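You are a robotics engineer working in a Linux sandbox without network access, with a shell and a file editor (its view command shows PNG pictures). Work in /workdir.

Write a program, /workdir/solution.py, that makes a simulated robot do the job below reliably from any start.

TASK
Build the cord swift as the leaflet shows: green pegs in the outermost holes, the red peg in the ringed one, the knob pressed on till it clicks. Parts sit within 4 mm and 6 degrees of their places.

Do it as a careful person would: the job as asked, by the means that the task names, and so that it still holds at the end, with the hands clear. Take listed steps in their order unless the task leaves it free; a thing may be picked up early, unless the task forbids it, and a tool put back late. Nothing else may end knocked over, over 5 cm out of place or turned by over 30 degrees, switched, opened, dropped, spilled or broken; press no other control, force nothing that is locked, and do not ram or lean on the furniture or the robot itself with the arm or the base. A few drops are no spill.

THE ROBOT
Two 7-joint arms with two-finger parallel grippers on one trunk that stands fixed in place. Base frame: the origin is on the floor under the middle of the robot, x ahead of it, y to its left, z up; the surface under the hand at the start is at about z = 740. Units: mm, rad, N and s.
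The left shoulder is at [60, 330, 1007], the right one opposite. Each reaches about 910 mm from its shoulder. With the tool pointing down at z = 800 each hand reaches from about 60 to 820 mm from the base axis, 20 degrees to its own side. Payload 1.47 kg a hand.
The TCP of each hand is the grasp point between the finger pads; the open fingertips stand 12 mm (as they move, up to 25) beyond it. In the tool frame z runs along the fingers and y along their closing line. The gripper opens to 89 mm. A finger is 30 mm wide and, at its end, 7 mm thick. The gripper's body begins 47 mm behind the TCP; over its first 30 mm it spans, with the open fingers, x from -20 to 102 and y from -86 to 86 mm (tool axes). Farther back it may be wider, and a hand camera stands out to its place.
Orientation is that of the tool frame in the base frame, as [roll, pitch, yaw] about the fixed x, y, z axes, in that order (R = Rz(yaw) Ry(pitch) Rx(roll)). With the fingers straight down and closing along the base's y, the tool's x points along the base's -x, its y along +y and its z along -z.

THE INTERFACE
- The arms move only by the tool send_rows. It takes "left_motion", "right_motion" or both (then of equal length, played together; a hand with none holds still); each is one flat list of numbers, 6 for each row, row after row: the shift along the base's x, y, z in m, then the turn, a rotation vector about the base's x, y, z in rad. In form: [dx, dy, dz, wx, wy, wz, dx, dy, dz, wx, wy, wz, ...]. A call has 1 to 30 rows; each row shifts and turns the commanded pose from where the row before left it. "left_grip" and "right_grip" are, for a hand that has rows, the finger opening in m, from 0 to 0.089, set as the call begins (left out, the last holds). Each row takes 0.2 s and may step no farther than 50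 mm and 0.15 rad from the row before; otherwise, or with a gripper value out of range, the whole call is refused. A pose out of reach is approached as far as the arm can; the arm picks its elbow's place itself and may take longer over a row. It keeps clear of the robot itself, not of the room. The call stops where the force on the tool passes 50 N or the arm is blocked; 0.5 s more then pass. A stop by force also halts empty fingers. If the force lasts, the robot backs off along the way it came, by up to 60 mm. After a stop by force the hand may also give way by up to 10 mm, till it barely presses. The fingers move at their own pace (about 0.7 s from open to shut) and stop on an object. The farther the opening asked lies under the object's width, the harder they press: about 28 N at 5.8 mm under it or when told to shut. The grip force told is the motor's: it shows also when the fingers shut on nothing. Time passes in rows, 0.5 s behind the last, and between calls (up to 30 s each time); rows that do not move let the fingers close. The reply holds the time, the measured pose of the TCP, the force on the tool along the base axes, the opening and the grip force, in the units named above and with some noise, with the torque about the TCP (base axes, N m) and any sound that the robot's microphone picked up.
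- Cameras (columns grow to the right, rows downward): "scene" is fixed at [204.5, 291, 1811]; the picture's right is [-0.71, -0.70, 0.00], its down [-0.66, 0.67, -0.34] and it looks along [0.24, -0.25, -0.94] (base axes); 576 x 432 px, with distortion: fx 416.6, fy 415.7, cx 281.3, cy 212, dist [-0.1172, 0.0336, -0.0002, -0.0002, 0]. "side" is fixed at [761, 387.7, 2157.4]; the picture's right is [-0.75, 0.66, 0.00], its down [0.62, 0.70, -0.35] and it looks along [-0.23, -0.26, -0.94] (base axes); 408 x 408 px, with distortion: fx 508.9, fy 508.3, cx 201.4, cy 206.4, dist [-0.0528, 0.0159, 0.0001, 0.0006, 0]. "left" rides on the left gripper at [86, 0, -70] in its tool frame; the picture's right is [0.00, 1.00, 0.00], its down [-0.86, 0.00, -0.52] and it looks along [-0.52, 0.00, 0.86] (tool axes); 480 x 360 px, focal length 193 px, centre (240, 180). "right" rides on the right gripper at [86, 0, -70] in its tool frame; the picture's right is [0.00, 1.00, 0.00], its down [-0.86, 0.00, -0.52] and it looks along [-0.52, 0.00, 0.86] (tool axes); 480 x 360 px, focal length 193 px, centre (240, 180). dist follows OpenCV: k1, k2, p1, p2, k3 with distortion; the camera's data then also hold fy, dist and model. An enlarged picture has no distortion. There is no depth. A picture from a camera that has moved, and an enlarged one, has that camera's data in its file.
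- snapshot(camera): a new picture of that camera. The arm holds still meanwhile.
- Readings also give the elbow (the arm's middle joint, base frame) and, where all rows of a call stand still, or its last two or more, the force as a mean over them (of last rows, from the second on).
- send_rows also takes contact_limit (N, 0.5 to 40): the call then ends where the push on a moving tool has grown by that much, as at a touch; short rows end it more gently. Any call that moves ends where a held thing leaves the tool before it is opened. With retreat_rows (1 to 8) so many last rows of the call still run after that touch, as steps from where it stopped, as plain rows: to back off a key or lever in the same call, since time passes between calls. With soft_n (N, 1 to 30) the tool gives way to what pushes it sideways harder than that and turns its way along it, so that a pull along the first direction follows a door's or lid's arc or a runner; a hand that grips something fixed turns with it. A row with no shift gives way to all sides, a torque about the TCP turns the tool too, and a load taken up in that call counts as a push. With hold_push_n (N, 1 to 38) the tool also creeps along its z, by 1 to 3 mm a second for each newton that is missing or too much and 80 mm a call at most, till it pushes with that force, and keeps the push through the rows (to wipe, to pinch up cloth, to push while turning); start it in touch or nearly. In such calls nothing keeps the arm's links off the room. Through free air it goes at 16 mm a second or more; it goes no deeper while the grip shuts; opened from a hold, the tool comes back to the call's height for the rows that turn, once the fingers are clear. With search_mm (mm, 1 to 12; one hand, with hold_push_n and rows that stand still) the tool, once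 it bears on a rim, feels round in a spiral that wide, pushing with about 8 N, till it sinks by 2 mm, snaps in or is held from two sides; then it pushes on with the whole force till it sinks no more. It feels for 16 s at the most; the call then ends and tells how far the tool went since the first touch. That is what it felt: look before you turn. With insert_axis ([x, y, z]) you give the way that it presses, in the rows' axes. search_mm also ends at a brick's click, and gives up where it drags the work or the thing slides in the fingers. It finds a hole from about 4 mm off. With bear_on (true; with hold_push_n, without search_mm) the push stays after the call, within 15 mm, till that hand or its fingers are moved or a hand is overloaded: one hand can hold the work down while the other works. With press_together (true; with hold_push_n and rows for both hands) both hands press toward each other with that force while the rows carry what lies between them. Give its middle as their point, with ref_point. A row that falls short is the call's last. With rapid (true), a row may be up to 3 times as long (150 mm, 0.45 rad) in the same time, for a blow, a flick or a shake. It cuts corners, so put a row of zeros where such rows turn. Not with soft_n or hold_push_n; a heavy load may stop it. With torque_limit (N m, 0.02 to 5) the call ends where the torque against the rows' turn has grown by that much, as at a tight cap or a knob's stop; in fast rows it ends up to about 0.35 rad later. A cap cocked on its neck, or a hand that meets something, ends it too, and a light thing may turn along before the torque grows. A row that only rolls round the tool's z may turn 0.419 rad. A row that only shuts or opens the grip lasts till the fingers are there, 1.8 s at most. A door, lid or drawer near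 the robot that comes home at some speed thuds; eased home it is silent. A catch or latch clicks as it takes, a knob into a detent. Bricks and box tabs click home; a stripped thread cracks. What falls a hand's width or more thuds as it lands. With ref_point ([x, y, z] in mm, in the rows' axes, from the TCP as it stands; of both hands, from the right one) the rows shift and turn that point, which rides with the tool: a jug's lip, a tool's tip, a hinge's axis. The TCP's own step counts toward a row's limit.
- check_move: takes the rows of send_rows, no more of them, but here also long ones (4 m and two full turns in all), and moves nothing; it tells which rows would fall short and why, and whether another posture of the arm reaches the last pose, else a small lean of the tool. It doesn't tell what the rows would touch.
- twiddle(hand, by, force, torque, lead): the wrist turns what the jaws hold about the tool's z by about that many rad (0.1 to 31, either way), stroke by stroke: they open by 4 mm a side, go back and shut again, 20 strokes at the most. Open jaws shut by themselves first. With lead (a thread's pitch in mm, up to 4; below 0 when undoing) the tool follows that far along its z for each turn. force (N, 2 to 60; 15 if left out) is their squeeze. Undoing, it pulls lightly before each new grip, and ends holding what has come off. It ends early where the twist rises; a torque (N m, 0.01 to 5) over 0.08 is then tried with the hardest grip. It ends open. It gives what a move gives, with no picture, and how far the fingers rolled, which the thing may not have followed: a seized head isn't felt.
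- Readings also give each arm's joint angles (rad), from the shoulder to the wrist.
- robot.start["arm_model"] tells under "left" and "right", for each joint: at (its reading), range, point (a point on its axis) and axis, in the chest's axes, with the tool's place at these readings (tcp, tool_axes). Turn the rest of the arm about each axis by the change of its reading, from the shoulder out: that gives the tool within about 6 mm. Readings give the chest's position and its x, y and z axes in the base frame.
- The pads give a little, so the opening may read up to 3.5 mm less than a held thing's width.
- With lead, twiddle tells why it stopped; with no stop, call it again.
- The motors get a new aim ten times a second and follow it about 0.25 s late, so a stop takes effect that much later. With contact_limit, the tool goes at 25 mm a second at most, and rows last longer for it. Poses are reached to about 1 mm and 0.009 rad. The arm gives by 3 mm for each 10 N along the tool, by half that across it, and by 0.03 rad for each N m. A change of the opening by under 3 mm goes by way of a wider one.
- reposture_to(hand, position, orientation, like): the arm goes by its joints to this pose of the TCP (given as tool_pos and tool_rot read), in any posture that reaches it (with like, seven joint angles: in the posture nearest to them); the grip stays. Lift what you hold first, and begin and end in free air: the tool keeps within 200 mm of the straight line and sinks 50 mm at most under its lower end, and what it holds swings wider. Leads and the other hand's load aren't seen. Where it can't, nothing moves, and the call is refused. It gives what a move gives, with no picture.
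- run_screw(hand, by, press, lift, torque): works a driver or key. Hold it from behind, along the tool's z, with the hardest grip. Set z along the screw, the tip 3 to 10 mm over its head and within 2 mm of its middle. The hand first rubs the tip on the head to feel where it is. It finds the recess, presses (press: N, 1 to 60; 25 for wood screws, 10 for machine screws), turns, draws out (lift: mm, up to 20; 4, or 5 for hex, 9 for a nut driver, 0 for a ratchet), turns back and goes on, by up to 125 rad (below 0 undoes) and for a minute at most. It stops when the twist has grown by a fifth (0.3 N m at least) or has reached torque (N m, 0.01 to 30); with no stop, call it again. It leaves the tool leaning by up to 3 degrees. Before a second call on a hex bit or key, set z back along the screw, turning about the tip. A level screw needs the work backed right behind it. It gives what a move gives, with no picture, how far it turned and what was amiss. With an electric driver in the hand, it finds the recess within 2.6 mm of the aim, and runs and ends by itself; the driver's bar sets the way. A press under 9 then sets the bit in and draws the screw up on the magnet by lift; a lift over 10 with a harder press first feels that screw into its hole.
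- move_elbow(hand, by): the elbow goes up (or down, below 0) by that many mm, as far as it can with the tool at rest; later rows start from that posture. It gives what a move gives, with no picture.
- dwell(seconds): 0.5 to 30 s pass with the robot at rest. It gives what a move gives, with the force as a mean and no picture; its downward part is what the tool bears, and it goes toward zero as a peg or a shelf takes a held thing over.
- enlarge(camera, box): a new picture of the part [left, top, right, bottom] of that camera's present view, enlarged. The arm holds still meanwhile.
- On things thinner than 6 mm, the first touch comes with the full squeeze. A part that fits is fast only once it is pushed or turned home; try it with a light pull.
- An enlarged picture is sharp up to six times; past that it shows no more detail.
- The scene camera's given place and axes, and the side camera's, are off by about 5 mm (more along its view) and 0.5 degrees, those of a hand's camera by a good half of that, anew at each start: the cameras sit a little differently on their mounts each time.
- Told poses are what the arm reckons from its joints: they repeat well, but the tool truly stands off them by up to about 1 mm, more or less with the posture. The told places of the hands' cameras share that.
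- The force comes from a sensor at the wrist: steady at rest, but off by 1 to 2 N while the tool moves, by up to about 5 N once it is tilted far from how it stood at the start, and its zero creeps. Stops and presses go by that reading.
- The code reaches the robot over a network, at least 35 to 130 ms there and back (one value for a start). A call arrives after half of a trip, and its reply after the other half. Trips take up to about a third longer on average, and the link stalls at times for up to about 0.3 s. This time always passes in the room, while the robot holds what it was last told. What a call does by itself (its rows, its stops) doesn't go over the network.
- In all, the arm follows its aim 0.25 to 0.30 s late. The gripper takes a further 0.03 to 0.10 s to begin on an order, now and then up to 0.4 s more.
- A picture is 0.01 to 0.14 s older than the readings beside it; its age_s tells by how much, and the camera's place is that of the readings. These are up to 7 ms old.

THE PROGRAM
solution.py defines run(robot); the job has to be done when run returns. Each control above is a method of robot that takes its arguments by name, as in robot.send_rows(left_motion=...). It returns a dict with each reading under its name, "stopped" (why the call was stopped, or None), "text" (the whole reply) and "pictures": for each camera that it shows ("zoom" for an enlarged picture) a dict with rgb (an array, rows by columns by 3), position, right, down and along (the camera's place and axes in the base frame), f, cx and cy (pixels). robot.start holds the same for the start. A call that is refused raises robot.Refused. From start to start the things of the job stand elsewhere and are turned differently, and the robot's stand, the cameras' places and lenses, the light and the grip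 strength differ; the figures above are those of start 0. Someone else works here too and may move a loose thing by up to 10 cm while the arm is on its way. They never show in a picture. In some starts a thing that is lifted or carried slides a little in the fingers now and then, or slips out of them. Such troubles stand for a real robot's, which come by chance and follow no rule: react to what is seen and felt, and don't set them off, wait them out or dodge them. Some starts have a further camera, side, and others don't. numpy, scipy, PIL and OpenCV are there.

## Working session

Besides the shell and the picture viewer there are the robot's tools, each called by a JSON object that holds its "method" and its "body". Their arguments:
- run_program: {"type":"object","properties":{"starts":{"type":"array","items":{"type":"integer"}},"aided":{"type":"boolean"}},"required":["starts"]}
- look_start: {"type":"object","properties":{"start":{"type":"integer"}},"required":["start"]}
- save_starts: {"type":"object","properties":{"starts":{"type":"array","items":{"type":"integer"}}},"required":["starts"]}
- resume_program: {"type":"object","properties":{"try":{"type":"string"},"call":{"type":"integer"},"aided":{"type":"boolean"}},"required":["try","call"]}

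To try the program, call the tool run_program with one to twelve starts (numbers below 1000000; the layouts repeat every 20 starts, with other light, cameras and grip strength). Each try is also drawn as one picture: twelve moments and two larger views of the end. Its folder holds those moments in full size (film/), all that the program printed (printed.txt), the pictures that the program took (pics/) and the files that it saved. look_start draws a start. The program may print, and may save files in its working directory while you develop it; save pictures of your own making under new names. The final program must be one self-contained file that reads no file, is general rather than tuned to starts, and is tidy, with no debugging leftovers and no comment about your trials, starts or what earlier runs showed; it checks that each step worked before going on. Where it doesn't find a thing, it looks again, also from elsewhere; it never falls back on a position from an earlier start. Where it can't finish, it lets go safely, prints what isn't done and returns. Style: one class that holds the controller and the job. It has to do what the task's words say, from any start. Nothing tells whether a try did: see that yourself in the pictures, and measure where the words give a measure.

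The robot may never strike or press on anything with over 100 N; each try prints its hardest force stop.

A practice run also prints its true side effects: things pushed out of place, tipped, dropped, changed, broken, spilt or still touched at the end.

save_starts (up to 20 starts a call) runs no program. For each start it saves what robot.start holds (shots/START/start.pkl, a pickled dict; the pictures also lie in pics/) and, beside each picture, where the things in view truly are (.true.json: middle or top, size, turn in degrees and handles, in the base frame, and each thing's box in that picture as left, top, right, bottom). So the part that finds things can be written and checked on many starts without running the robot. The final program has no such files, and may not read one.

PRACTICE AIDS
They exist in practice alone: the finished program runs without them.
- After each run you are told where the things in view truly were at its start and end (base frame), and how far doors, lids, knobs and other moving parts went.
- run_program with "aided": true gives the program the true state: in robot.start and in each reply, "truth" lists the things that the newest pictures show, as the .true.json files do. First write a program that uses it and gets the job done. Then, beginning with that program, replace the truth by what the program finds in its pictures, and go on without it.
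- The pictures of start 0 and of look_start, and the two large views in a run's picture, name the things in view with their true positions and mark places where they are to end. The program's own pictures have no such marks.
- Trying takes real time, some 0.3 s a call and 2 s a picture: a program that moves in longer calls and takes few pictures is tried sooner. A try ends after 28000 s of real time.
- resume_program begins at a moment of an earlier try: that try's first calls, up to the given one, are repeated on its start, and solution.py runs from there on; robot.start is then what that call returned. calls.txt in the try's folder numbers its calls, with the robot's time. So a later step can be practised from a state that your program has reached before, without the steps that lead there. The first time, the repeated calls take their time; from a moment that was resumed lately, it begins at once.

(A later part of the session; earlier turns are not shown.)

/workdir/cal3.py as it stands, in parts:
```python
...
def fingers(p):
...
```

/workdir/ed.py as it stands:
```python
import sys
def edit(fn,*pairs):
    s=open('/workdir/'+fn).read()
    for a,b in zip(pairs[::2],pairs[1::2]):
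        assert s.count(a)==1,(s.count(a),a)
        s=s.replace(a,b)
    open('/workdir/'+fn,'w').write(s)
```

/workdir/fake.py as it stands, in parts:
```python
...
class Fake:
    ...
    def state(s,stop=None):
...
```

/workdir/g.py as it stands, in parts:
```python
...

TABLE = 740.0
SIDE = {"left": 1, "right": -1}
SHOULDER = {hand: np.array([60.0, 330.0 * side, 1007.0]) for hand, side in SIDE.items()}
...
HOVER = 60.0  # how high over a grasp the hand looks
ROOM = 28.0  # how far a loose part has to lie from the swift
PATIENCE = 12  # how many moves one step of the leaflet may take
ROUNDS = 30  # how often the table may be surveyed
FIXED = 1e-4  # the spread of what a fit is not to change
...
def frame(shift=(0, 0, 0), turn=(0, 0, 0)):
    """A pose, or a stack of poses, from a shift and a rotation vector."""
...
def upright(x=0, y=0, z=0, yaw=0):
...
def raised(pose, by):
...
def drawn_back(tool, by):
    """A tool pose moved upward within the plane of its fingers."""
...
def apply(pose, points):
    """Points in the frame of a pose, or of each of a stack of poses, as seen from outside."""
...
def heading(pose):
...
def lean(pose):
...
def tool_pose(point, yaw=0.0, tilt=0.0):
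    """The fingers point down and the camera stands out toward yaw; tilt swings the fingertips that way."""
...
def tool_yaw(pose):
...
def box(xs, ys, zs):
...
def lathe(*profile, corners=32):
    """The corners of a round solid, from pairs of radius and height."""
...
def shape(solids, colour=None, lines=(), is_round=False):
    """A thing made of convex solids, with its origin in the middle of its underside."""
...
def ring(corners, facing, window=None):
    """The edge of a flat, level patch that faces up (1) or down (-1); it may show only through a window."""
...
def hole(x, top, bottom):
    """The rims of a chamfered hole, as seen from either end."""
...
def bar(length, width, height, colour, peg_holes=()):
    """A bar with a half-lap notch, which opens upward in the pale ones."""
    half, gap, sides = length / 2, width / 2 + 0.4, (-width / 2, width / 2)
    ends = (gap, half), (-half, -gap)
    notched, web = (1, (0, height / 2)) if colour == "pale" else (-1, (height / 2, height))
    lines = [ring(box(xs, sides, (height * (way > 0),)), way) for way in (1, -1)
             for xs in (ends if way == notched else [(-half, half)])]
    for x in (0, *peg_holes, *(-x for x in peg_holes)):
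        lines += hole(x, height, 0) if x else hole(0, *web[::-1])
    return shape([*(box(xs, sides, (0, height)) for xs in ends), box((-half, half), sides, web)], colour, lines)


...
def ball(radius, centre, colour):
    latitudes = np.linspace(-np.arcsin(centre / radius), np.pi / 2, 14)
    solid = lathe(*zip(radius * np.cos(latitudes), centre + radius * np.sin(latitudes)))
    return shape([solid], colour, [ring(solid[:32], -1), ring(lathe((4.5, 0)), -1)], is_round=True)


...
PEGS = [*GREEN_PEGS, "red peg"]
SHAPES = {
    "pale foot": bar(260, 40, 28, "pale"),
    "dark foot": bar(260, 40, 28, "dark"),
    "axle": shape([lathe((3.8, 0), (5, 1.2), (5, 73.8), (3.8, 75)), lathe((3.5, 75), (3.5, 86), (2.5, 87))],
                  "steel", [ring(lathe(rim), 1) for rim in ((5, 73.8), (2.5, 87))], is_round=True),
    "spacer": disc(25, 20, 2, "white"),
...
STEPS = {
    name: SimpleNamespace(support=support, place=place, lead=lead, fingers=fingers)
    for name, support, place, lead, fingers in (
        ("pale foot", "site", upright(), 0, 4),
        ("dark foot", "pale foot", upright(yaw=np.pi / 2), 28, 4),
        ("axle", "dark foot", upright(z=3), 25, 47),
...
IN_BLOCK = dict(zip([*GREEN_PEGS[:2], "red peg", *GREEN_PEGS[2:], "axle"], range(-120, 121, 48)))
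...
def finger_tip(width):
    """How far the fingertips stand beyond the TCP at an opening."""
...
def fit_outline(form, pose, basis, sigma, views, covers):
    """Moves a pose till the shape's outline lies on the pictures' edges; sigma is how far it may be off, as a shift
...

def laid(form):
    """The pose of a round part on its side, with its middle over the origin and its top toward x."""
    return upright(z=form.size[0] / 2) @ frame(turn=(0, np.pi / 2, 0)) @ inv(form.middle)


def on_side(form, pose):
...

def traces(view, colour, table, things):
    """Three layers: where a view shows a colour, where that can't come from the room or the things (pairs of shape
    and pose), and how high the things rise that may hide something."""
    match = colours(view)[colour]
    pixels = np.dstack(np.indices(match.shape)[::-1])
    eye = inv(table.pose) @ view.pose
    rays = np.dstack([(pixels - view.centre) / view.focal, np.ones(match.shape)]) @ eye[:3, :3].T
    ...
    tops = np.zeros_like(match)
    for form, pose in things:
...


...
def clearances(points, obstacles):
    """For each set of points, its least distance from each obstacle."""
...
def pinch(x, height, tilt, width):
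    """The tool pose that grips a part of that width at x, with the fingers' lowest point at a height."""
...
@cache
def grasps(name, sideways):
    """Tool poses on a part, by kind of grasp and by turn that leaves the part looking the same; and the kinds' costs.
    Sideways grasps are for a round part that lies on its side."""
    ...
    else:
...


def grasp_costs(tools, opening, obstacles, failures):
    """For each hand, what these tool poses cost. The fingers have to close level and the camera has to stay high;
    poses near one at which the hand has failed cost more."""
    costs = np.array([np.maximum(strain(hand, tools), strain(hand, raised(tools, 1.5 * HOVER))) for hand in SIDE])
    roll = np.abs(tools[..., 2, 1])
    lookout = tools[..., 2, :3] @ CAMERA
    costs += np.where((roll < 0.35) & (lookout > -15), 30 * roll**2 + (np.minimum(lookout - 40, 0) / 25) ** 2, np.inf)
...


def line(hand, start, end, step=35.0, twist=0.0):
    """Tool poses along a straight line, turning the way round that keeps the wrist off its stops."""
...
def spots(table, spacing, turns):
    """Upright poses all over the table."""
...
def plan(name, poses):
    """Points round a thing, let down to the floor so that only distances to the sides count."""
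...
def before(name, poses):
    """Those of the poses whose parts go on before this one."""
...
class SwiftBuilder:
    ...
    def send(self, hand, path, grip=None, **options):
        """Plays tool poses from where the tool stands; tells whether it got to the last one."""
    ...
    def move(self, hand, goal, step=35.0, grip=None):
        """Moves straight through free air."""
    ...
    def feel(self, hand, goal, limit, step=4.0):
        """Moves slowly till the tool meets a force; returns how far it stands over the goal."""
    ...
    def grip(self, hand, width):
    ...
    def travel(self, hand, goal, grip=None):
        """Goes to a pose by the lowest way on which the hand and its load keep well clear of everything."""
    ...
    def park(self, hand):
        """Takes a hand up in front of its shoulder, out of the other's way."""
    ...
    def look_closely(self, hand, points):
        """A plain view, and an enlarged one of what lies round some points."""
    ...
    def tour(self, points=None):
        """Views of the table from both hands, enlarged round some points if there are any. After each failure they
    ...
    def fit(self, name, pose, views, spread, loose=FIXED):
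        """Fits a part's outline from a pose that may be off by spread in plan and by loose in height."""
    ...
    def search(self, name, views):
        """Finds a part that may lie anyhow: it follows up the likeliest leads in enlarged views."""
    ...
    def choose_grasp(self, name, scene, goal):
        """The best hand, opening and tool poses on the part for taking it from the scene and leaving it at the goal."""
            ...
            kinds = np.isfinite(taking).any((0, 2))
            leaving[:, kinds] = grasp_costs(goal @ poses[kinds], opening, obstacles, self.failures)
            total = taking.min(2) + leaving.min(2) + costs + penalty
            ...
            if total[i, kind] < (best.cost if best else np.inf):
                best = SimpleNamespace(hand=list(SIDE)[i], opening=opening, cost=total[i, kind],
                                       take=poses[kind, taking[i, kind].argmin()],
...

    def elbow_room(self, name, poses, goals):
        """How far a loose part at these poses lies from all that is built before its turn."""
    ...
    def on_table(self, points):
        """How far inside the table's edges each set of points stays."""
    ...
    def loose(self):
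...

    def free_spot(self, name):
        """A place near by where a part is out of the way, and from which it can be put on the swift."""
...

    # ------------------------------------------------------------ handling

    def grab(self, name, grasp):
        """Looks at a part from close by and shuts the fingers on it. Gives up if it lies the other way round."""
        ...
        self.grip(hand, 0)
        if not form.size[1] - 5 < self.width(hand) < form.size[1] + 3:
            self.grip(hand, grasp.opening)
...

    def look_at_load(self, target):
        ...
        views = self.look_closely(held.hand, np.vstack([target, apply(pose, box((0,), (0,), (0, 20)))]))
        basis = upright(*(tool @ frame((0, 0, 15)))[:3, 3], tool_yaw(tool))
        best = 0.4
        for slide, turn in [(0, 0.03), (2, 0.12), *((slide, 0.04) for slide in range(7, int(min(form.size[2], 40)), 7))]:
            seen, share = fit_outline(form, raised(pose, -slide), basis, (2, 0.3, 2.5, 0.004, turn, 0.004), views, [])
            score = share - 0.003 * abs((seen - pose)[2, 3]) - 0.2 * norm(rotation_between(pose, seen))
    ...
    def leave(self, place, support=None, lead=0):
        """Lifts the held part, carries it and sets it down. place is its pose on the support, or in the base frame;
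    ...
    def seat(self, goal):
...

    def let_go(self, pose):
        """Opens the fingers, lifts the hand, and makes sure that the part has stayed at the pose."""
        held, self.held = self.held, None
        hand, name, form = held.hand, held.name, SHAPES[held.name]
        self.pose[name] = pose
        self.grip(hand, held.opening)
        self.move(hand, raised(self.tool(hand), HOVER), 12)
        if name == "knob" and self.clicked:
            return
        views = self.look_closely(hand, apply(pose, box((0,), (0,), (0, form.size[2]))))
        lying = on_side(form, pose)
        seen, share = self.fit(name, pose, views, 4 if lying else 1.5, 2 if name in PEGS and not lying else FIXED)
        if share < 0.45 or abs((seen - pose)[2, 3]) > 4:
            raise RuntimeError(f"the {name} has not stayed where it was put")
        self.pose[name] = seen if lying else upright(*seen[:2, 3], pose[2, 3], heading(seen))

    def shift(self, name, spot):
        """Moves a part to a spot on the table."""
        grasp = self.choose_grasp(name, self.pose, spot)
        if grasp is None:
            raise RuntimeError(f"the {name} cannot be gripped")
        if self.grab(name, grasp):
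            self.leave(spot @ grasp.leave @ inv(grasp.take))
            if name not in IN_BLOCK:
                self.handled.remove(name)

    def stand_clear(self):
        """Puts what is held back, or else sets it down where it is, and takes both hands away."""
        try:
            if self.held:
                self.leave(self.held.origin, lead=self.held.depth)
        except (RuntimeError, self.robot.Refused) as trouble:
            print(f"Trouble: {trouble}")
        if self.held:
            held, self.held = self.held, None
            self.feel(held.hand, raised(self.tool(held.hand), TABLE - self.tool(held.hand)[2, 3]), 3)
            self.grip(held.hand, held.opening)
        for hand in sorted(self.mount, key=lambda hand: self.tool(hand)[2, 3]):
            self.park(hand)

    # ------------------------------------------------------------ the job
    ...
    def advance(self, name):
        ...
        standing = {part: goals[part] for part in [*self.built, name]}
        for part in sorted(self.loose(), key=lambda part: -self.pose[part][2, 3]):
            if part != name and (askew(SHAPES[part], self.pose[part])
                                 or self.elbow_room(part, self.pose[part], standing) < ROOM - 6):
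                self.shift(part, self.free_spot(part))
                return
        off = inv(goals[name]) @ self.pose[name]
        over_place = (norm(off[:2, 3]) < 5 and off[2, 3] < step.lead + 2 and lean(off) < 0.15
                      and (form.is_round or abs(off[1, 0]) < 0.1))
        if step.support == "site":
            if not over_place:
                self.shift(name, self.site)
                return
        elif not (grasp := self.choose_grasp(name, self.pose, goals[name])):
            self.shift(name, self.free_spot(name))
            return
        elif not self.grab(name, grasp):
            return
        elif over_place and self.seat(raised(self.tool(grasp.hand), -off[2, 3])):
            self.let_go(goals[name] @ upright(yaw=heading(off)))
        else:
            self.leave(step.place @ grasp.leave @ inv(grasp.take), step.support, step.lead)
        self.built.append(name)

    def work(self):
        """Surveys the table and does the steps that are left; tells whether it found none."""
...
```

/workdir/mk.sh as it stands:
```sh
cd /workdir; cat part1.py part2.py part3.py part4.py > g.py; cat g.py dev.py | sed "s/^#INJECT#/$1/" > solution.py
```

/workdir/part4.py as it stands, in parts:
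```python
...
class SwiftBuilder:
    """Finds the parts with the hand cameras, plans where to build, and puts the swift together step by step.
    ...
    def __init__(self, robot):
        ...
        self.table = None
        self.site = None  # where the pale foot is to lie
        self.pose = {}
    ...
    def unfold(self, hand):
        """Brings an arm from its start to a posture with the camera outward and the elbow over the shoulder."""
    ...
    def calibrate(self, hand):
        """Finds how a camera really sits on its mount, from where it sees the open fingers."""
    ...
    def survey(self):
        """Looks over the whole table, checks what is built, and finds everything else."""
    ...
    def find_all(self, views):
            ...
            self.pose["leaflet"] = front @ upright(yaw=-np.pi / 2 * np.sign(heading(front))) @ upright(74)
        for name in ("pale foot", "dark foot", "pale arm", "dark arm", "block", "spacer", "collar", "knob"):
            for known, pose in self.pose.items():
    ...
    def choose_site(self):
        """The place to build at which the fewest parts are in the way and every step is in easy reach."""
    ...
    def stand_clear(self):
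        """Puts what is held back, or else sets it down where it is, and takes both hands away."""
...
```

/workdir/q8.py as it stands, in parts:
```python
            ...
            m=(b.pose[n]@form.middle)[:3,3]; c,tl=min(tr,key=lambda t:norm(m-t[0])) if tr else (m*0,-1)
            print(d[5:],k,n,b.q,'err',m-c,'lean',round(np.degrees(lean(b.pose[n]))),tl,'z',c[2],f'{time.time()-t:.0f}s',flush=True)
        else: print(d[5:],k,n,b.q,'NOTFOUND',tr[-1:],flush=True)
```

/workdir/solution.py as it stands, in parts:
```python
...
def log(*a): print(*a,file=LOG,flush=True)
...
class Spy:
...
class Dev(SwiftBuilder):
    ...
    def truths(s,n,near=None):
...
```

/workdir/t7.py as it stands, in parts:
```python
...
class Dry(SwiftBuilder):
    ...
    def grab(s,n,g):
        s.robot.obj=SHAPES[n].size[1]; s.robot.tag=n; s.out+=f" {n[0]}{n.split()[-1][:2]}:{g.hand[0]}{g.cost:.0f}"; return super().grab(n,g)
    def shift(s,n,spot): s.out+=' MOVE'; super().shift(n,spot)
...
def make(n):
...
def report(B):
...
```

View /workdir/v/a.png

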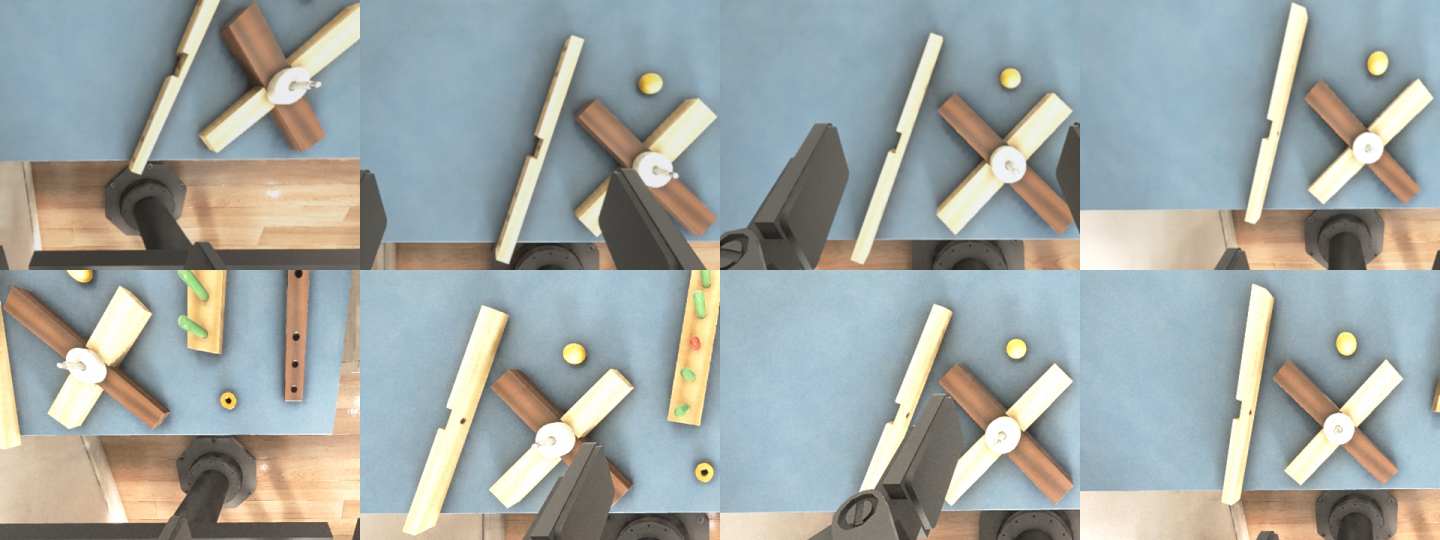

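```bash
cd /workdir && mkdir -p old/v4 && cp part*.py dev.py g.py old/v4/
python - <<'E'
from ed import edit
edit('part1.py',
'''    for x in (0, *peg_holes, *(-x for x in peg_holes)):
        lines += hole(x, height, 0) if x else hole(0, *web[::-1])
''','''    lines += hole(0, *web[::-1]) + [rim for x in np.outer(peg_holes, (1, -1)).flat for rim in hole(x, height, 0)[:2]]
''',
'''    return shape([solid], colour, [ring(solid[:32], -1), ring(lathe((4.5, 0)), -1)], is_round=True)
''','''    form = shape([solid], colour, [ring(solid[:32], -1), ring(lathe((4.5, 0)), -1)], is_round=True)
    form.middle = upright(z=centre)
    return form
''')
s=open('part2.py').read()
a=s.index('def laid(form):'); b=s.index('def traces(')
s=s[:a]+'''def tipped(form, angle):
    """The pose of a part that rests on the ground, tipped over by an angle, with its middle over the origin. A round
    part tips its top toward x; a bar rolls about its length."""
    pose = frame(turn=(0, angle, 0) if form.is_round else (angle, 0, 0)) @ inv(form.middle)
    return raised(pose, -apply(pose, form.corners)[:, 2].min())


def tipping(form, pose):
    """By what angle a part is tipped over, if it comes to rest from this pose."""
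    if not form.is_round:
        return np.rint(np.arctan2(pose[2, 1], pose[2, 2]) / QUARTER) * QUARTER
    return 0.0 if lean(pose) < 0.7 else lean(pose) if form is SHAPES["knob"] else QUARTER


def levelled(form, pose):
    """The same pose with the part turned about its own axis till it is tipped in no other way than it can rest."""
    x, y, z = pose[2, :3]
    turn = (0, 0, np.arctan2(-y, -x)) if form.is_round else (tipping(form, pose) - np.arctan2(y, z), 0, 0)
    return pose @ form.middle @ frame(turn=turn) @ inv(form.middle)


def stance(form, pose):
    """The frame under the middle of a part, whether it stands or lies; it is level if the part rests flat."""
    return pose @ inv(tipped(form, tipping(form, pose)))


def askew(form, pose):
    base = stance(form, pose)
    return lean(base) > 0.01 or abs(base[2, 3] - TABLE) > 1


def rested(form, pose):
    """The nearest pose in which a part rests flat on the table."""
    if angle := tipping(form, pose):
        yaw = heading(stance(form, levelled(form, pose)))
        return upright(*(pose @ form.middle)[:2, 3], TABLE, yaw) @ tipped(form, angle)
    return upright(*(pose @ upright(z=form.size[2]))[:2, 3], TABLE, heading(pose))


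def lookalikes(name, pose):
    """The poses in which a part fills about the same room as in this one."""
    form = SHAPES[name]
    middle = levelled(form, pose) @ form.middle
    if not form.is_round:
        middles = [raised(middle, height) @ frame(turn=(roll * QUARTER, 0, 0))
                   for height, roll in product((0, 10, 20), range(4))]
    elif name in IN_BLOCK:
        middles = [middle, middle @ frame(turn=(0, np.pi, 0))]
    else:
        angles = (1.1, 1.7, 2.3, 2.9) if name == "knob" else (0.6, 1.3)
        turns = np.vstack([lathe((angle, 0), corners=int(10 * np.sin(angle))) for angle in angles])
        middles = [frame(middle[:3, 3], turn) for turn in [(0, 0, 0), *turns]]
    return [middle @ inv(form.middle) for middle in middles]


'''+s[b:]
open('part2.py','w').write(s)
edit('part1.py','''TABLE = 740.0
''','''QUARTER = np.pi / 2
TABLE = 740.0
''')
E
grep -n "on_side\|laid(" part*.py dev.py fake.py; cat off.py | head -30; cat fake.py
```

```text
part3.py:77:        kinds = [(inv(laid(form)) @ upright(yaw=end) @ pinch(x, level, tilt, width),
part4.py:354:                fits.append((levelled(form, pose) if on_side(form, pose) else pose, share - 0.05))
part4.py:378:        poses, costs = grasps(name, on_side(form, scene[name]))
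part4.py:456:            places = spots(self.table, 30, np.arange(0, 2 * np.pi, np.pi / 6)) @ laid(form)
part4.py:483:        standing = name in IN_BLOCK and not on_side(form, pose)
part4.py:588:        lying = on_side(form, pose)
# offline helpers: load survey views with calibration
import pickle,glob,sys,numpy as np,cv2
from types import SimpleNamespace
from scipy.spatial.transform import Rotation
from lay import things
def told(p):
    T=np.eye(4); R=np.c_[p['right'],p['down'],p['along']]; T[:3,:3]=Rotation.from_matrix(R).as_matrix(); T[:3,3]=p['position']; return T
def tool(st,h):
    T=np.eye(4);T[:3,3]=st[h+'_tool_pos']; T[:3,:3]=Rotation.from_euler('xyz',st[h+'_tool_rot']).as_matrix(); return T
def mkview(G,e,fix=np.eye(4)):
    p=e['pic']; T=tool(e['state'],e['hand'])
    return SimpleNamespace(rgb=p['rgb'].astype('f4'),pose=told(p)@fix,focal=p['f'],centre=np.array([p['cx'],p['cy']])-.5,edges={},colours=None,covers=[(T,G.gripper_solids(e['state'][e['hand']+'_width']))],tool=T)
def calib(G,E):
    V=[mkview(G,e) for e in E]; T=V[0].tool
    for v in V: v.covers=[]
    B=T@G.frame((86,0,-70))@G.frame(turn=(0,-.8,0))@G.frame((0,0,100))
    Q=T
    for sg in ([4,4,5,1e-4,1e-4,1e-4],[1,1,1,.005,.005,.005]):
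        Q,q=G.fit_outline(G.open_fingers(),Q,B,sg,V,[(T,[G.box((-20,20),(s*36,s*64),(-60,-20)) for s in(1,-1)])])
    C=V[0].pose
    return G.inv(C)@T@G.inv(Q)@C,q
def logs(s): return pickle.load(open((glob.glob(f'runs/008_start{s}/log.pkl')+glob.glob(f'runs/010_start{s}/log.pkl'))[0],'rb'))
def survey(G,s):
    L=logs(s)
    try: F=pickle.load(open(f'v/fix{s}.pkl','rb'))
    except Exception:
        F={}
        for h in('left','right'):
            F[h],q=calib(G,[e for e in L if e['hand']==h and e['tag'][0]=='f']); print(s,h,round(q,2),F[h][:3,3].round(1))
        pickle.dump(F,open(f'v/fix{s}.pkl','wb'))
# kinematic stand-in for the robot: tracks clearances
import pickle,numpy as np,g as G
from g import *
from ik import Arm
class Fake:
    class Refused(Exception): pass
    def __init__(s,n):
        S=pickle.load(open(f'shots/{n}/start.pkl','rb')); s.A={h:Arm(S['arm_model'][h]) for h in SIDE}; s.w={h:88.7 for h in SIDE}; s.rec=[]; s.calls=0; s.tag=''; s.rps=0; s.obj=0; s.start=s.state()
    def state(s,stop=None):
        d=dict(text='',stopped=stop,clock=0); s.calls+=1
        for h,A in s.A.items():
            T,P,_=A.fk(A.q); d.update({h+'_tool_pos':T[:3,3],h+'_tool_rot':Rotation.from_matrix(T[:3,:3]).as_euler('xyz'),h+'_width':s.w[h],h+'_ft_force':[0,0,0],h+'_joint angles':list(A.q),h+'_elbow':P[3]})
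        return d
    def note(s,h,q,kind):
        T,P,_=s.A[h].fk(q); o='left' if h=='right' else 'right'; To,Po,_=s.A[o].fk(s.A[o].q)
        s.rec.append(SimpleNamespace(h=h,q=q.copy(),T=T,P=P,To=To,Po=Po,w=s.w[h],kind=kind,tag=s.tag,call=s.calls))
    def send_rows(s,**k):
        h='left' if 'left_motion' in k else 'right'; A=s.A[h]; T=A.fk(A.q)[0]
        if h+'_grip' in k: s.w[h]=k[h+'_grip']*1000 or s.obj
        for r in np.reshape(k[h+'_motion'],(-1,6)):
            assert norm(r[:3])<=.05 and norm(r[3:])<=.15,r
            p=T[:3,3]+r[:3]*1000; T=frame((0,0,0),r[3:])@T; T[:3,3]=p; q0=A.q.copy()
            A.play([T])
            if norm((A.fk(A.q)[0]-T)[:3,3])>3 or (A.q<A.rng[:,0]).any() or (A.q>A.rng[:,1]).any(): A.q=q0; s.note(h,A.q,'short'); break
            s.note(h,A.q,'row')
        return s.state()
    def reposture_to(s,hand,position,orientation,like):
        A=s.A[hand]; T=frame(position); T[:3,:3]=Rotation.from_euler('xyz',orientation).as_matrix(); like=np.array(like)
        q=A.solve(T,A.solve(T,like,like,12)); s.rps+=1
        for t in np.linspace(.1,1,10): s.note(hand,A.q+(q-A.q)*t,'rp')
        A.q=q; return s.state()
def gap(a,b):
    from scipy.spatial import cKDTree
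    return cKDTree(a).query(b)[0].min()
def spine(T,P): return np.vstack([np.linspace(a,b,8) for a,b in zip([P[3],P[5],P[6]],[P[5],P[6],T[:3,3]])])
```

```bash
cd /workdir && python - <<'E'
from ed import edit
edit('part2.py',
'''    return pose @ inv(tipped(form, tipping(form, pose)))
''','''    angle = tipping(form, pose)
    return levelled(form, pose) @ inv(tipped(form, angle)) if angle else pose
''',
'''        yaw = heading(stance(form, levelled(form, pose)))
        return upright(*(pose @ form.middle)[:2, 3], TABLE, yaw) @ tipped(form, angle)
''','''        return upright(*(pose @ form.middle)[:2, 3], TABLE, heading(stance(form, pose))) @ tipped(form, angle)
''')
s=open('part3.py').read()
a=s.index('@cache\ndef grasps'); b=s.index('def grasp_costs')
s=s[:a]+'''def grasps_standing(name, size):
    """Tool poses on an upright part, each with its cost."""
    length, width, height = size
    if SHAPES[name].is_round:
        offsets = {0: 0, -7: 5} if width > 20 else {0: 0}
    else:
        offsets = {x: (x / 35) ** 2 + 1.5 * (x > 0) for x in np.outer((0, 20, 44, 56, 70, 90, 110, 140), (1, -1)).flat
                   if abs(x) <= length / 2 - 15}
    return [(pinch(x, STEPS[name].fingers + up, tilt, width), offsets[x] + max(3 * tilt, -8 * tilt) + up / 4)
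            for x, tilt, up in product(offsets, (-0.3, 0, 0.15, 0.3, 0.45, 0.6, 0.8), (0, 12) if height > 50 else (0,))]


def grasps_lying(name, size):
    """Tool poses on a part that is tipped over, in the level frame under it, each with its cost. All but the rods are
    held by the very fingertips, so that they can be turned close to the table."""
    length, width, height = size
    tilts = (-0.5, -0.25, 0, 0.3, 0.55, 0.8, 1.05)
    if name in IN_BLOCK:
        offsets = np.linspace(8 - length / 2, length / 2 - 8, 2 * int(length / 28) + 1)
        return [(pinch(x, level, tilt, width), 1 + abs(tilt) + (x / 35) ** 2 + (level > 0))
                for x, tilt, level in product(offsets, tilts, (-8, 0.5))]
    if SHAPES[name].is_round:
        return [(tool_pose((0, 0, width / 2), 0, tilt) @ frame((0, 0, 7 - finger_tip(width))), abs(tilt))
                for tilt in tilts]
    return [(pinch(x, height - 9, tilt, width), (x / 35) ** 2 + 5 * tilt)
            for x, tilt in product((-70, -40, 40, 70), (0, 0.3))]


@cache
def grasps(name, angle):
    """Tool poses on a part that is tipped by an angle, by kind of grasp and by turn that leaves the part looking the
    same; the kinds' costs; and the part's width between the fingers."""
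    form = SHAPES[name]
    rest = tipped(form, angle)
    size = np.ptp(apply(rest, form.corners), axis=0).round()
    kinds = grasps_standing(name, size) if angle == 0 else [
        (inv(rest) @ upright(yaw=end) @ pose, cost) for pose, cost in grasps_lying(name, size) for end in (0, np.pi)]
    turns = np.array([upright(yaw=yaw) for yaw in np.arange(0, 2 * np.pi, np.pi / 12 if form.is_round else np.pi)])
    poses, costs = zip(*kinds)
    return turns @ np.array(poses)[:, None], np.array(costs), size[1]


'''+s[b:]
open('part3.py','w').write(s)
edit('part3.py',
'''def grasp_costs(tools, opening, obstacles, failures):
    """For each hand, what these tool poses cost. The fingers have to close level and the camera has to stay high;
    poses near one at which the hand has failed cost more."""''',
'''def grasp_costs(tools, opening, obstacles, failures, slant=0.0):
    """For each hand, what these tool poses cost. The fingers have to close level, or at a slant, and the camera has to
    stay high; poses near one at which the hand has failed cost more."""''',
'''    roll = np.abs(tools[..., 2, 1])
''','''    roll = np.abs(np.abs(tools[..., 2, 1]) - slant)
''')
edit('part4.py',
'''        base = stance(form, pose)
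        x, y, z = np.ptp(apply(inv(base) @ pose, form.corners), axis=0) / 2
        rock = FIXED if name == "knob" else loose
        sigma = spread, spread, loose, rock / max(y, z), rock / max(x, z), spread / max(x, y)
''','''        base = stance(form, pose)
        x, y, z = np.ptp(apply(inv(base) @ pose, form.corners), axis=0) / 2
        sigma = spread, spread, loose, loose / max(y, z), loose / max(x, z), spread / max(x, y)
        if name == "knob":
            turn = spread / 20 if tipping(form, pose) else FIXED
            base, sigma = base @ upright(z=z), (spread, spread, loose, FIXED, turn, turn)
''',
'''(levelled(form, pose) if on_side(form, pose) else pose, share - 0.05))''','''(levelled(form, pose) if tipping(form, pose) else pose, share - 0.05))''',
'''        poses, costs = grasps(name, on_side(form, scene[name]))
        best = None
        for slack, penalty in ((13, 0), (6, 4)):
            opening = round(form.size[1]) + slack
''','''        poses, costs, width = grasps(name, tipping(form, scene[name]))
        slant = np.sin(ROLL) if not form.is_round and abs(np.sin(2 * lean(goal))) > 0.9 else 0
        best = None
        for slack, penalty in ((13, 0), (6, 4)):
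            opening = width + slack
''',
'''grasp_costs(goal @ poses[kinds], opening, obstacles, self.failures)''','''grasp_costs(goal @ poses[kinds], opening, obstacles, self.failures, slant)''',
'''opening=opening, cost=total[i, kind],''','''width=width, opening=opening, cost=total[i, kind],''',
'''name in IN_BLOCK and not on_side(form, pose)''','''name in IN_BLOCK and not tipping(form, pose)''',
'''        if not form.size[1] - 5 < self.width(hand) < form.size[1] + 3:''','''        if not grasp.width - 5 < self.width(hand) < grasp.width + 3:''',
'''        basis = upright(*(tool @ frame((0, 0, 15)))[:3, 3], tool_yaw(tool))
''','''        basis = tool @ frame((0, 0, 15), (0, np.arctan2(-tool[2, 0], -tool[2, 2]), 0))
''',
'''fit_outline(form, raised(pose, -slide), basis,''','''fit_outline(form, drawn_back(tool, -slide) @ held.pose, basis,''',
)
edit('part1.py','''PATIENCE = 12 ''','''ROLL = 0.87  # how far a bar is rolled to make it fall onto its next face
PATIENCE = 12 ''')
s=open('part4.py').read()
a=s.index('    def free_spot'); b=s.index('    # ------------------------------------------------------------ handling')
s=s[:a]+'''    def free_spot(self, name, angle):
        """A place near by where a part, tipped by an angle, is out of the way, and from which it can be put on the
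        swift."""
        form, goals = SHAPES[name], self.goals(self.site)
        yaws = np.arange(0, 2 * np.pi, np.pi / 6) if angle else [0] if form.is_round else np.arange(12) * np.pi / 12
        bases = spots(self.table, 30 if angle else 20, yaws)
        places = bases @ tipped(form, angle)
        rests = places if name in IN_BLOCK else bases
        points = plan(name, places)
        others = clearances(points, self.obstacles(self.pose, without=name)[1:]).min(1)
        gap = np.minimum.reduce([others, self.elbow_room(name, places, goals) - 10, self.on_table(points) + 10])
        gap -= 25 * (angle > 0)
        far = np.min([norm((bases[:, :3, 3] - shoulder)[:, :2], axis=-1) for shoulder in SHOULDER.values()], axis=0)
        costs = (np.where(gap < 22, np.inf, np.maximum(60 - gap, 0) ** 2 / 300) + np.maximum(far - 620, 0) ** 2 / 3000
                 + norm((bases - self.pose[name])[:, :3, 3], axis=-1) / 200)
        options = []
        for i in np.argsort(costs)[:min(np.isfinite(costs).sum(), 300)]:
            there = self.choose_grasp(name, self.pose, places[i])
            scene = {**self.pose, **before(name, goals), name: rests[i]}
            if there and (onward := self.choose_grasp(name, scene, goals[name])):
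                options.append((costs[i] + 0.3 * (there.cost + onward.cost), i))
                if len(options) == 12:
                    break
        return places[min(options)[1]] if options else None

'''+s[b:]
a=s.index('    def let_go'); b=s.index('    def stand_clear')
s=s[:a]+'''    def let_go(self, pose):
        """Opens the fingers and takes the hand away; makes sure that a part left upright has stayed at the pose."""
        held, self.held = self.held, None
        hand, name, form = held.hand, held.name, SHAPES[held.name]
        self.pose[name], tool = pose, self.tool(hand)
        if abs(tool[2, 1]) > 0.5:  # a bar on its edge: the upper finger tips it over as the hand draws back
            self.grip(hand, held.width + 5)
            self.move(hand, frame(tool[:3, 2] * (-50, -50, 0)) @ tool, 4)
        self.grip(hand, held.opening)
        self.move(hand, raised(self.tool(hand), HOVER), 12)
        if lean(pose) > 0.2 or name == "knob" and self.clicked:
            return
        views = self.look_closely(hand, apply(pose, box((0,), (0,), (0, form.size[2]))))
        seen, share = self.fit(name, pose, views, 1.5, 2 if name in PEGS else FIXED)
        if share < 0.45 or abs((seen - pose)[2, 3]) > 4:
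            raise RuntimeError(f"the {name} has not stayed where it was put")
        self.pose[name] = upright(*seen[:2, 3], pose[2, 3], heading(seen))

    def shift(self, name, spot):
        """Moves a part to a spot on the table. If it is left tipped there, it may roll or fall and is sought anew."""
        grasp = self.choose_grasp(name, self.pose, spot)
        if self.grab(name, grasp):
            self.leave(spot @ grasp.leave @ inv(grasp.take))
            if lean(spot) > 0.2:
                self.find_again(name, grasp.hand)
            else:
                self.handled.remove(name)

    def find_again(self, name, hand):
        self.park(hand)
        self.search(name, self.tour())

    def put_aside(self, name):
        """Moves a part to a free place, and rights it on the way as far as the wrist allows."""
        form, pose = SHAPES[name], self.pose[name]
        angle = abs(tipping(form, pose))
        if name in IN_BLOCK:
            angles = [QUARTER]
        elif angle and form.is_round:
            angles = [max(angle - turn, 0.35) for turn in (1.25, 0.95, 0.6, 0)]
        else:
            angles = [max(angle - ROLL, 0), angle]
        if not self.choose_grasp(name, self.pose, pose):
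            self.rake(name)
            return
        for angle in angles:
            if (spot := self.free_spot(name, angle)) is not None:
                self.shift(name, spot)
                return
        raise RuntimeError(f"there is no free place for the {name}")

    def rake(self, name):
        """Rolls or drags a part that the fingers can't get round toward the open, under the shut fingertips."""
        form, pose, obstacles = SHAPES[name], self.pose[name], self.obstacles(self.pose, without=name)
        base, rod = stance(form, pose), name in IN_BLOCK
        top = apply(pose, form.corners)[:, 2].max() - base[2, 3]
        strokes = []
        for way in (QUARTER, -QUARTER) if rod else np.arange(12) * np.pi / 6:
            stroke = frame(apply(upright(yaw=heading(base) + way), np.array([[50.0, 0, 0]]))[0])
            gaps = [clearances(plan(name, frame(stroke[:3, 3] * t) @ pose), obstacles[1:]) for t in (0, 0.5)]
            crowded = np.exp(-gaps[1] / 40).sum() - np.exp(-gaps[0] / 40).sum()
            for x, end in product((0, -20, 20, -40, 40) if rod else (0,), (0, np.pi)):
                tool = base @ upright(x, 0, top, way) @ tool_pose((-12, 0, finger_tip(0)), end)
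                if abs(x) < form.size[2] / 2 and crowded < 0:
                    costs = grasp_costs(np.array([tool, stroke @ tool]), 0, obstacles, self.failures).max(1)
                    strokes += [(cost + 30 * crowded + abs(x) / 20, hand, tool, stroke) for cost, hand in zip(costs, SIDE)]
        cost, hand, tool, stroke = min(strokes, key=lambda option: option[0], default=[np.inf] * 4)
        if not np.isfinite(cost):
            raise RuntimeError(f"the {name} lies out of the fingers' reach")
        self.handled.add(name)
        self.travel(hand, raised(tool, HOVER), 0)
        if self.feel(hand, raised(tool, 8), 3) > 3 or self.feel(hand, raised(tool, -3), 2) > 7:
            raise RuntimeError(f"the fingers met something over the {name}")
        self.send(hand, line(hand, self.tool(hand), stroke @ self.tool(hand), 2.5), hold_push_n=3)
        self.move(hand, raised(self.tool(hand), HOVER), 12)
        self.find_again(name, hand)

'''+s[b:]
a=s.index('        for part in sorted(self.loose(), key'); b=s.index('    def work')
s=s[:a]+'''        for part in sorted(self.loose(), key=lambda part: -self.pose[part][2, 3]):
            pose = self.pose[part]
            in_the_way = askew(SHAPES[part], pose) or self.elbow_room(part, pose, standing) < ROOM - 6
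            if tipping(SHAPES[part], pose) or part != name and in_the_way:
                self.put_aside(part)
                return
        off = inv(goals[name]) @ self.pose[name]
        over_place = (norm(off[:2, 3]) < 5 and off[2, 3] < step.lead + 2 and lean(off) < 0.15
                      and (form.is_round or abs(off[1, 0]) < 0.1))
        if step.support == "site" and over_place:
            self.built.append(name)
        elif not (grasp := self.choose_grasp(name, self.pose, goals[name])):
            self.put_aside(name)
        elif step.support == "site":
            self.shift(name, self.site)
        elif self.grab(name, grasp):
            if over_place and self.seat(raised(self.tool(grasp.hand), -off[2, 3])):
                self.let_go(goals[name] @ upright(yaw=heading(off)))
            else:
                self.leave(step.place @ grasp.leave @ inv(grasp.take), step.support, step.lead)
            self.built.append(name)

'''+s[b:]
open('part4.py','w').write(s)
E
sh mk.sh; python t7.py 0 3 6 13 2>&1 | tail; python -c "
from g import *
for n in ('pale arm','knob'):
  t=tool_pose((1,2,3),.4,.5); b=t@frame((0,0,15),(0,np.arctan2(-t[2,0],-t[2,2]),0)); print(b.round(2))
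"
```

```text
0 hands 58 elbow 240(dark fo row) arms 216 park 79 q3 0.4 q5 0.6 q7 1.6 rp 13 short [] 
3 hands 64 elbow 211(pale ar row) arms 244 park 68 q3 0.6 q5 0.6 q7 2.0 rp 9 short [] 
6 hands 83 elbow 260(dark fo row) arms 237 park 46 q3 0.6 q5 0.6 q7 1.7 rp 12 short [] 
13 hands 61 elbow 265(pale ar row) arms 204 park 64 q3 0.4 q5 0.6 q7 1.4 rp 11 short [] 
[[  0.92   0.39   0.     7.62]
 [  0.39  -0.92   0.     4.8 ]
 [  0.     0.    -1.   -10.16]
 [  0.     0.     0.     1.  ]]
[[  0.92   0.39   0.     7.62]
 [  0.39  -0.92   0.     4.8 ]
 [  0.     0.    -1.   -10.16]
 [  0.     0.     0.     1.  ]]
```

```bash
cd /workdir && python - <<'E'
from ed import edit
s=open('part4.py').read()
a=s.index('    def rake'); b=s.index('    def stand_clear')
s=s[:a]+'''    def rake(self, name):
        """Rolls or drags a part that the fingers can't get round toward the open, under the shut fingertips."""
        form, pose, obstacles = SHAPES[name], self.pose[name], self.obstacles(self.pose, without=name)
        base, rod = stance(form, pose), name in IN_BLOCK
        top = apply(pose, form.corners)[:, 2].max() - base[2, 3] + finger_tip(0)
        offsets = np.linspace(-0.25, 0.25, 5) * form.size[2] if rod else [0]
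        strokes = [(np.inf,) * 4]
        for way, gain in product((QUARTER, -QUARTER) if rod else np.arange(12) * np.pi / 6, (2, 5, 10, 17, 25)):
            shift = gain * upright(yaw=heading(base) + way)[:3, 0]
            was, will = np.exp(-clearances(plan(name, np.array([pose, frame(shift) @ pose])), obstacles[1:]) / 40).sum(1)
            for x, end in product(offsets, (0, np.pi)) if will < was else ():
                start = base @ upright(x, 0, top, way) @ tool_pose((13 - gain, 0, 0), end)
                ends = np.array([start, frame(2 * shift) @ start])
                costs = grasp_costs(ends, 0, obstacles, self.failures).max(1) + 100 * (will - was) / was + abs(x) / 20
                strokes += [(cost, hand, start, 2 * shift) for cost, hand in zip(costs, SIDE)]
        cost, hand, start, stroke = min(strokes, key=lambda option: option[0])
        if not np.isfinite(cost):
            raise RuntimeError(f"the {name} lies out of the fingers' reach")
        self.handled.add(name)
        self.travel(hand, raised(start, HOVER), 0)
        if self.feel(hand, raised(start, 8), 3) > 3 or self.feel(hand, raised(start, -3), 2) > 7:
            raise RuntimeError(f"the fingers met something over the {name}")
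        self.send(hand, line(hand, self.tool(hand), frame(stroke) @ self.tool(hand), 2.5), hold_push_n=3)
        self.move(hand, raised(self.tool(hand), HOVER), 12)
        self.find_again(name, hand)

'''+s[b:]
open('part4.py','w').write(s)
E
cat > x2.py <<'E'
# dev experiment: wind parts up into tumbled poses, then let the program right them
def run(robot):
    B=Dev(Spy(robot)); t=time.time()
    def right(n):
        B.handled.add(n); B.pose.pop(n,None); B.stand_clear(); B.survey()
        for _ in range(5):
            if n not in B.pose or not tipping(SHAPES[n],B.pose[n]): break
            log('RIGHTING',n,round(np.degrees(tipping(SHAPES[n],B.pose[n])))); B.put_aside(n)
        B.truths(n); log('RIGHTED',n,n in B.pose and round(np.degrees(lean(B.pose[n]))))
    def wind(n,angles):
        form=SHAPES[n]; global grasps; real=grasps
        for a in angles:
            if not tipping(form,B.pose[n]): grasps=lambda name,angle: real(name,angle or 1e-6)
            try:
                spot=None; pl=B.choose_grasp
                spot=B.free_spot2(n,a); log('WIND',n,a)
                g=B.choose_grasp(n,B.pose,spot)
            finally: grasps=real
            B.grab(n,g); P=spot@g.leave@inv(g.take); B.leave(P); B.truths(n)
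            log('WOUND',n,len(VIEWS),len(SNAPS),P[:3,2].round(2),(P@form.middle)[:3,3].round(1)); B.find_again(n,g.hand)
            if form.is_round: B.pose[n]=levelled(form,P)
    def free_spot2(n,a):
        real=B.goals; pl=B.choose_grasp
        B.choose_grasp=lambda name,scene,goal: pl(name,scene,goal) if scene is B.pose else SimpleNamespace(cost=0)
        try: return B.free_spot(n,a)
        finally: del B.choose_grasp
    B.free_spot2=free_spot2
    try:
        for hand in SIDE: B.unfold(hand); B.calibrate(hand); B.park(hand)
        B.survey(); B.choose_site()
        rng=np.random.default_rng(int(abs(B.mount['left'][0,3])*1e6))
        bar=['pale foot','dark foot','pale arm','dark arm'][int(B.table.pose[0,3]*7)%4]
        for n,angles in (('knob',[1.0+rng.uniform(0,.2),2.0+rng.uniform(-.4,.1),2.6+rng.uniform(-.2,.3)][:rng.integers(2,4)]),(bar,[ROLL,QUARTER+ROLL])):
            try: wind(n,angles); right(n)
            except Exception: log('EXC',traceback.format_exc()); B.stand_clear(); B.survey()
    except Exception: log(traceback.format_exc()); print(traceback.format_exc()[-300:])
    finally:
        log('END',len(B.built),round(time.time()-t),round(time.process_time()),B.state['clock'])
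        pickle.dump((VIEWS,FITS,SNAPS),open('fits.pkl','wb'))
E
sh mk.sh; cat x2.py >> solution.py
cat > t8.py <<'E'
# dry run of righting
from t7 import *
import sys
class D2(Dry):
    def find_again(s,n,h):
        f=SHAPES[n]; p=s.pose[n]; s.park(h)
        if f.is_round: s.pose[n]=rested(f,p)
        else: s.pose[n]=rested(f,p@f.middle@frame(turn=(-.3*np.sign(p[2,1]),0,0))@inv(f.middle))
        s.out+=f'->{np.degrees(lean(s.pose[n])):.0f}'
    def grab(s,n,g):
        s.robot.obj=g.width; s.robot.tag=n; s.out+=f" {n[0]}{n.split()[-1][:2]}:{g.hand[0]}{g.cost:.0f}"; return SwiftBuilder.grab(s,n,g)
import t7; t7.Dry=D2
rng=np.random.default_rng(1)
for n in map(int,sys.argv[1:]):
  for name,a in (('knob',3.0),('knob',1.3),('pale foot',np.pi),('dark arm',np.pi),('pale arm',-QUARTER),('collar',QUARTER),('spacer',QUARTER)):
    B=make(n); f=SHAPES[name]; B.choose_site(); t=time.time()
    B.pose[name]=B.pose[name]@upright(yaw=rng.uniform(0,6.3)*f.is_round)@tipped(f,a)
    try:
        for _ in range(6):
            if tipping(f,B.pose[name]): B.put_aside(name)
        print(n,name,B.out,f'{time.time()-t:.0f}s',report(B),flush=True)
    except RuntimeError as e: print(n,name,B.out,'FAIL',e,f'{time.time()-t:.0f}s',flush=True)
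E
timeout 550 python t8.py 0 3 2>&1 | cut -c1-220
```

```text
0 knob  MOVE kkn:r13->100 MOVE kkn:r6->66 MOVE kkn:r6->0 24s hands 457 elbow 912(knob row) arms 504 park 32 q3 1.6 q5 0.6 q7 1.1 rp 4 short []
0 knob  MOVE kkn:r8->0 3s hands 417 elbow 912(knob row) arms 615 park 49 q3 0.7 q5 1.3 q7 2.2 rp 1 short []
0 pale foot  MOVE pfo:r4->90 MOVE pfo:r3->0 3s hands 173 elbow 910(pale fo row) arms 345 park 98 q3 0.8 q5 0.8 q7 1.3 rp 4 short []
0 dark arm  MOVE dar:l18->90 MOVE dar:l4->0 2s hands 75 elbow 217(dark ar row) arms 257 park 98 q3 1.0 q5 1.6 q7 1.3 rp 4 short []
0 pale arm  MOVE par:l4->0 1s hands 336 elbow 239(pale ar rp) arms 503 park 98 q3 0.5 q5 0.7 q7 0.7 rp 1 short []
0 collar  MOVE cco:r13->0 7s hands 458 elbow 912(collar row) arms 630 park 12 q3 0.4 q5 0.8 q7 2.2 rp 2 short []
0 spacer  MOVE ssp:l5->0 5s hands 142 elbow 241(spacer row) arms 332 park 76 q3 0.7 q5 0.7 q7 2.0 rp 3 short []
3 knob  MOVE kkn:r11->100 MOVE kkn:r5->66 MOVE kkn:r5->0 24s hands 456 elbow 912(knob row) arms 630 park 33 q3 0.4 q5 1.5 q7 2.1 rp 4 short []
3 knob  MOVE kkn:r5->40 MOVE kkn:r3->0 10s hands 457 elbow 914(knob row) arms 630 park 32 q3 0.2 q5 0.1 q7 0.6 rp 2 short []
3 pale foot  MOVE pfo:l4->90 MOVE pfo:l3->0 3s hands 213 elbow 179(pale fo row) arms 375 park 97 q3 1.1 q5 0.5 q7 0.8 rp 2 short []
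3 dark arm  FAIL there is no free place for the dark arm 1s
3 pale arm  MOVE par:l4->0 2s hands 418 elbow 223(pale ar row) arms 547 park 97 q3 0.5 q5 0.6 q7 0.6 rp 1 short []
3 collar  MOVE cco:l8->0 8s hands 404 elbow 245(collar row) arms 547 park 97 q3 0.3 q5 0.4 q7 1.4 rp 1 short []
3 spacer  MOVE ssp:r8->0 2s hands 273 elbow 910(spacer row) arms 385 park 22 q3 0.5 q5 1.6 q7 2.3 rp 3 short []
```

```bash
cd /workdir && python - <<'E'
from ed import edit
edit('part4.py','''        gap -= 25 * (angle > 0)
''','')
E
sh mk.sh; cat x2.py >> solution.py
```

```text
(no output)
```

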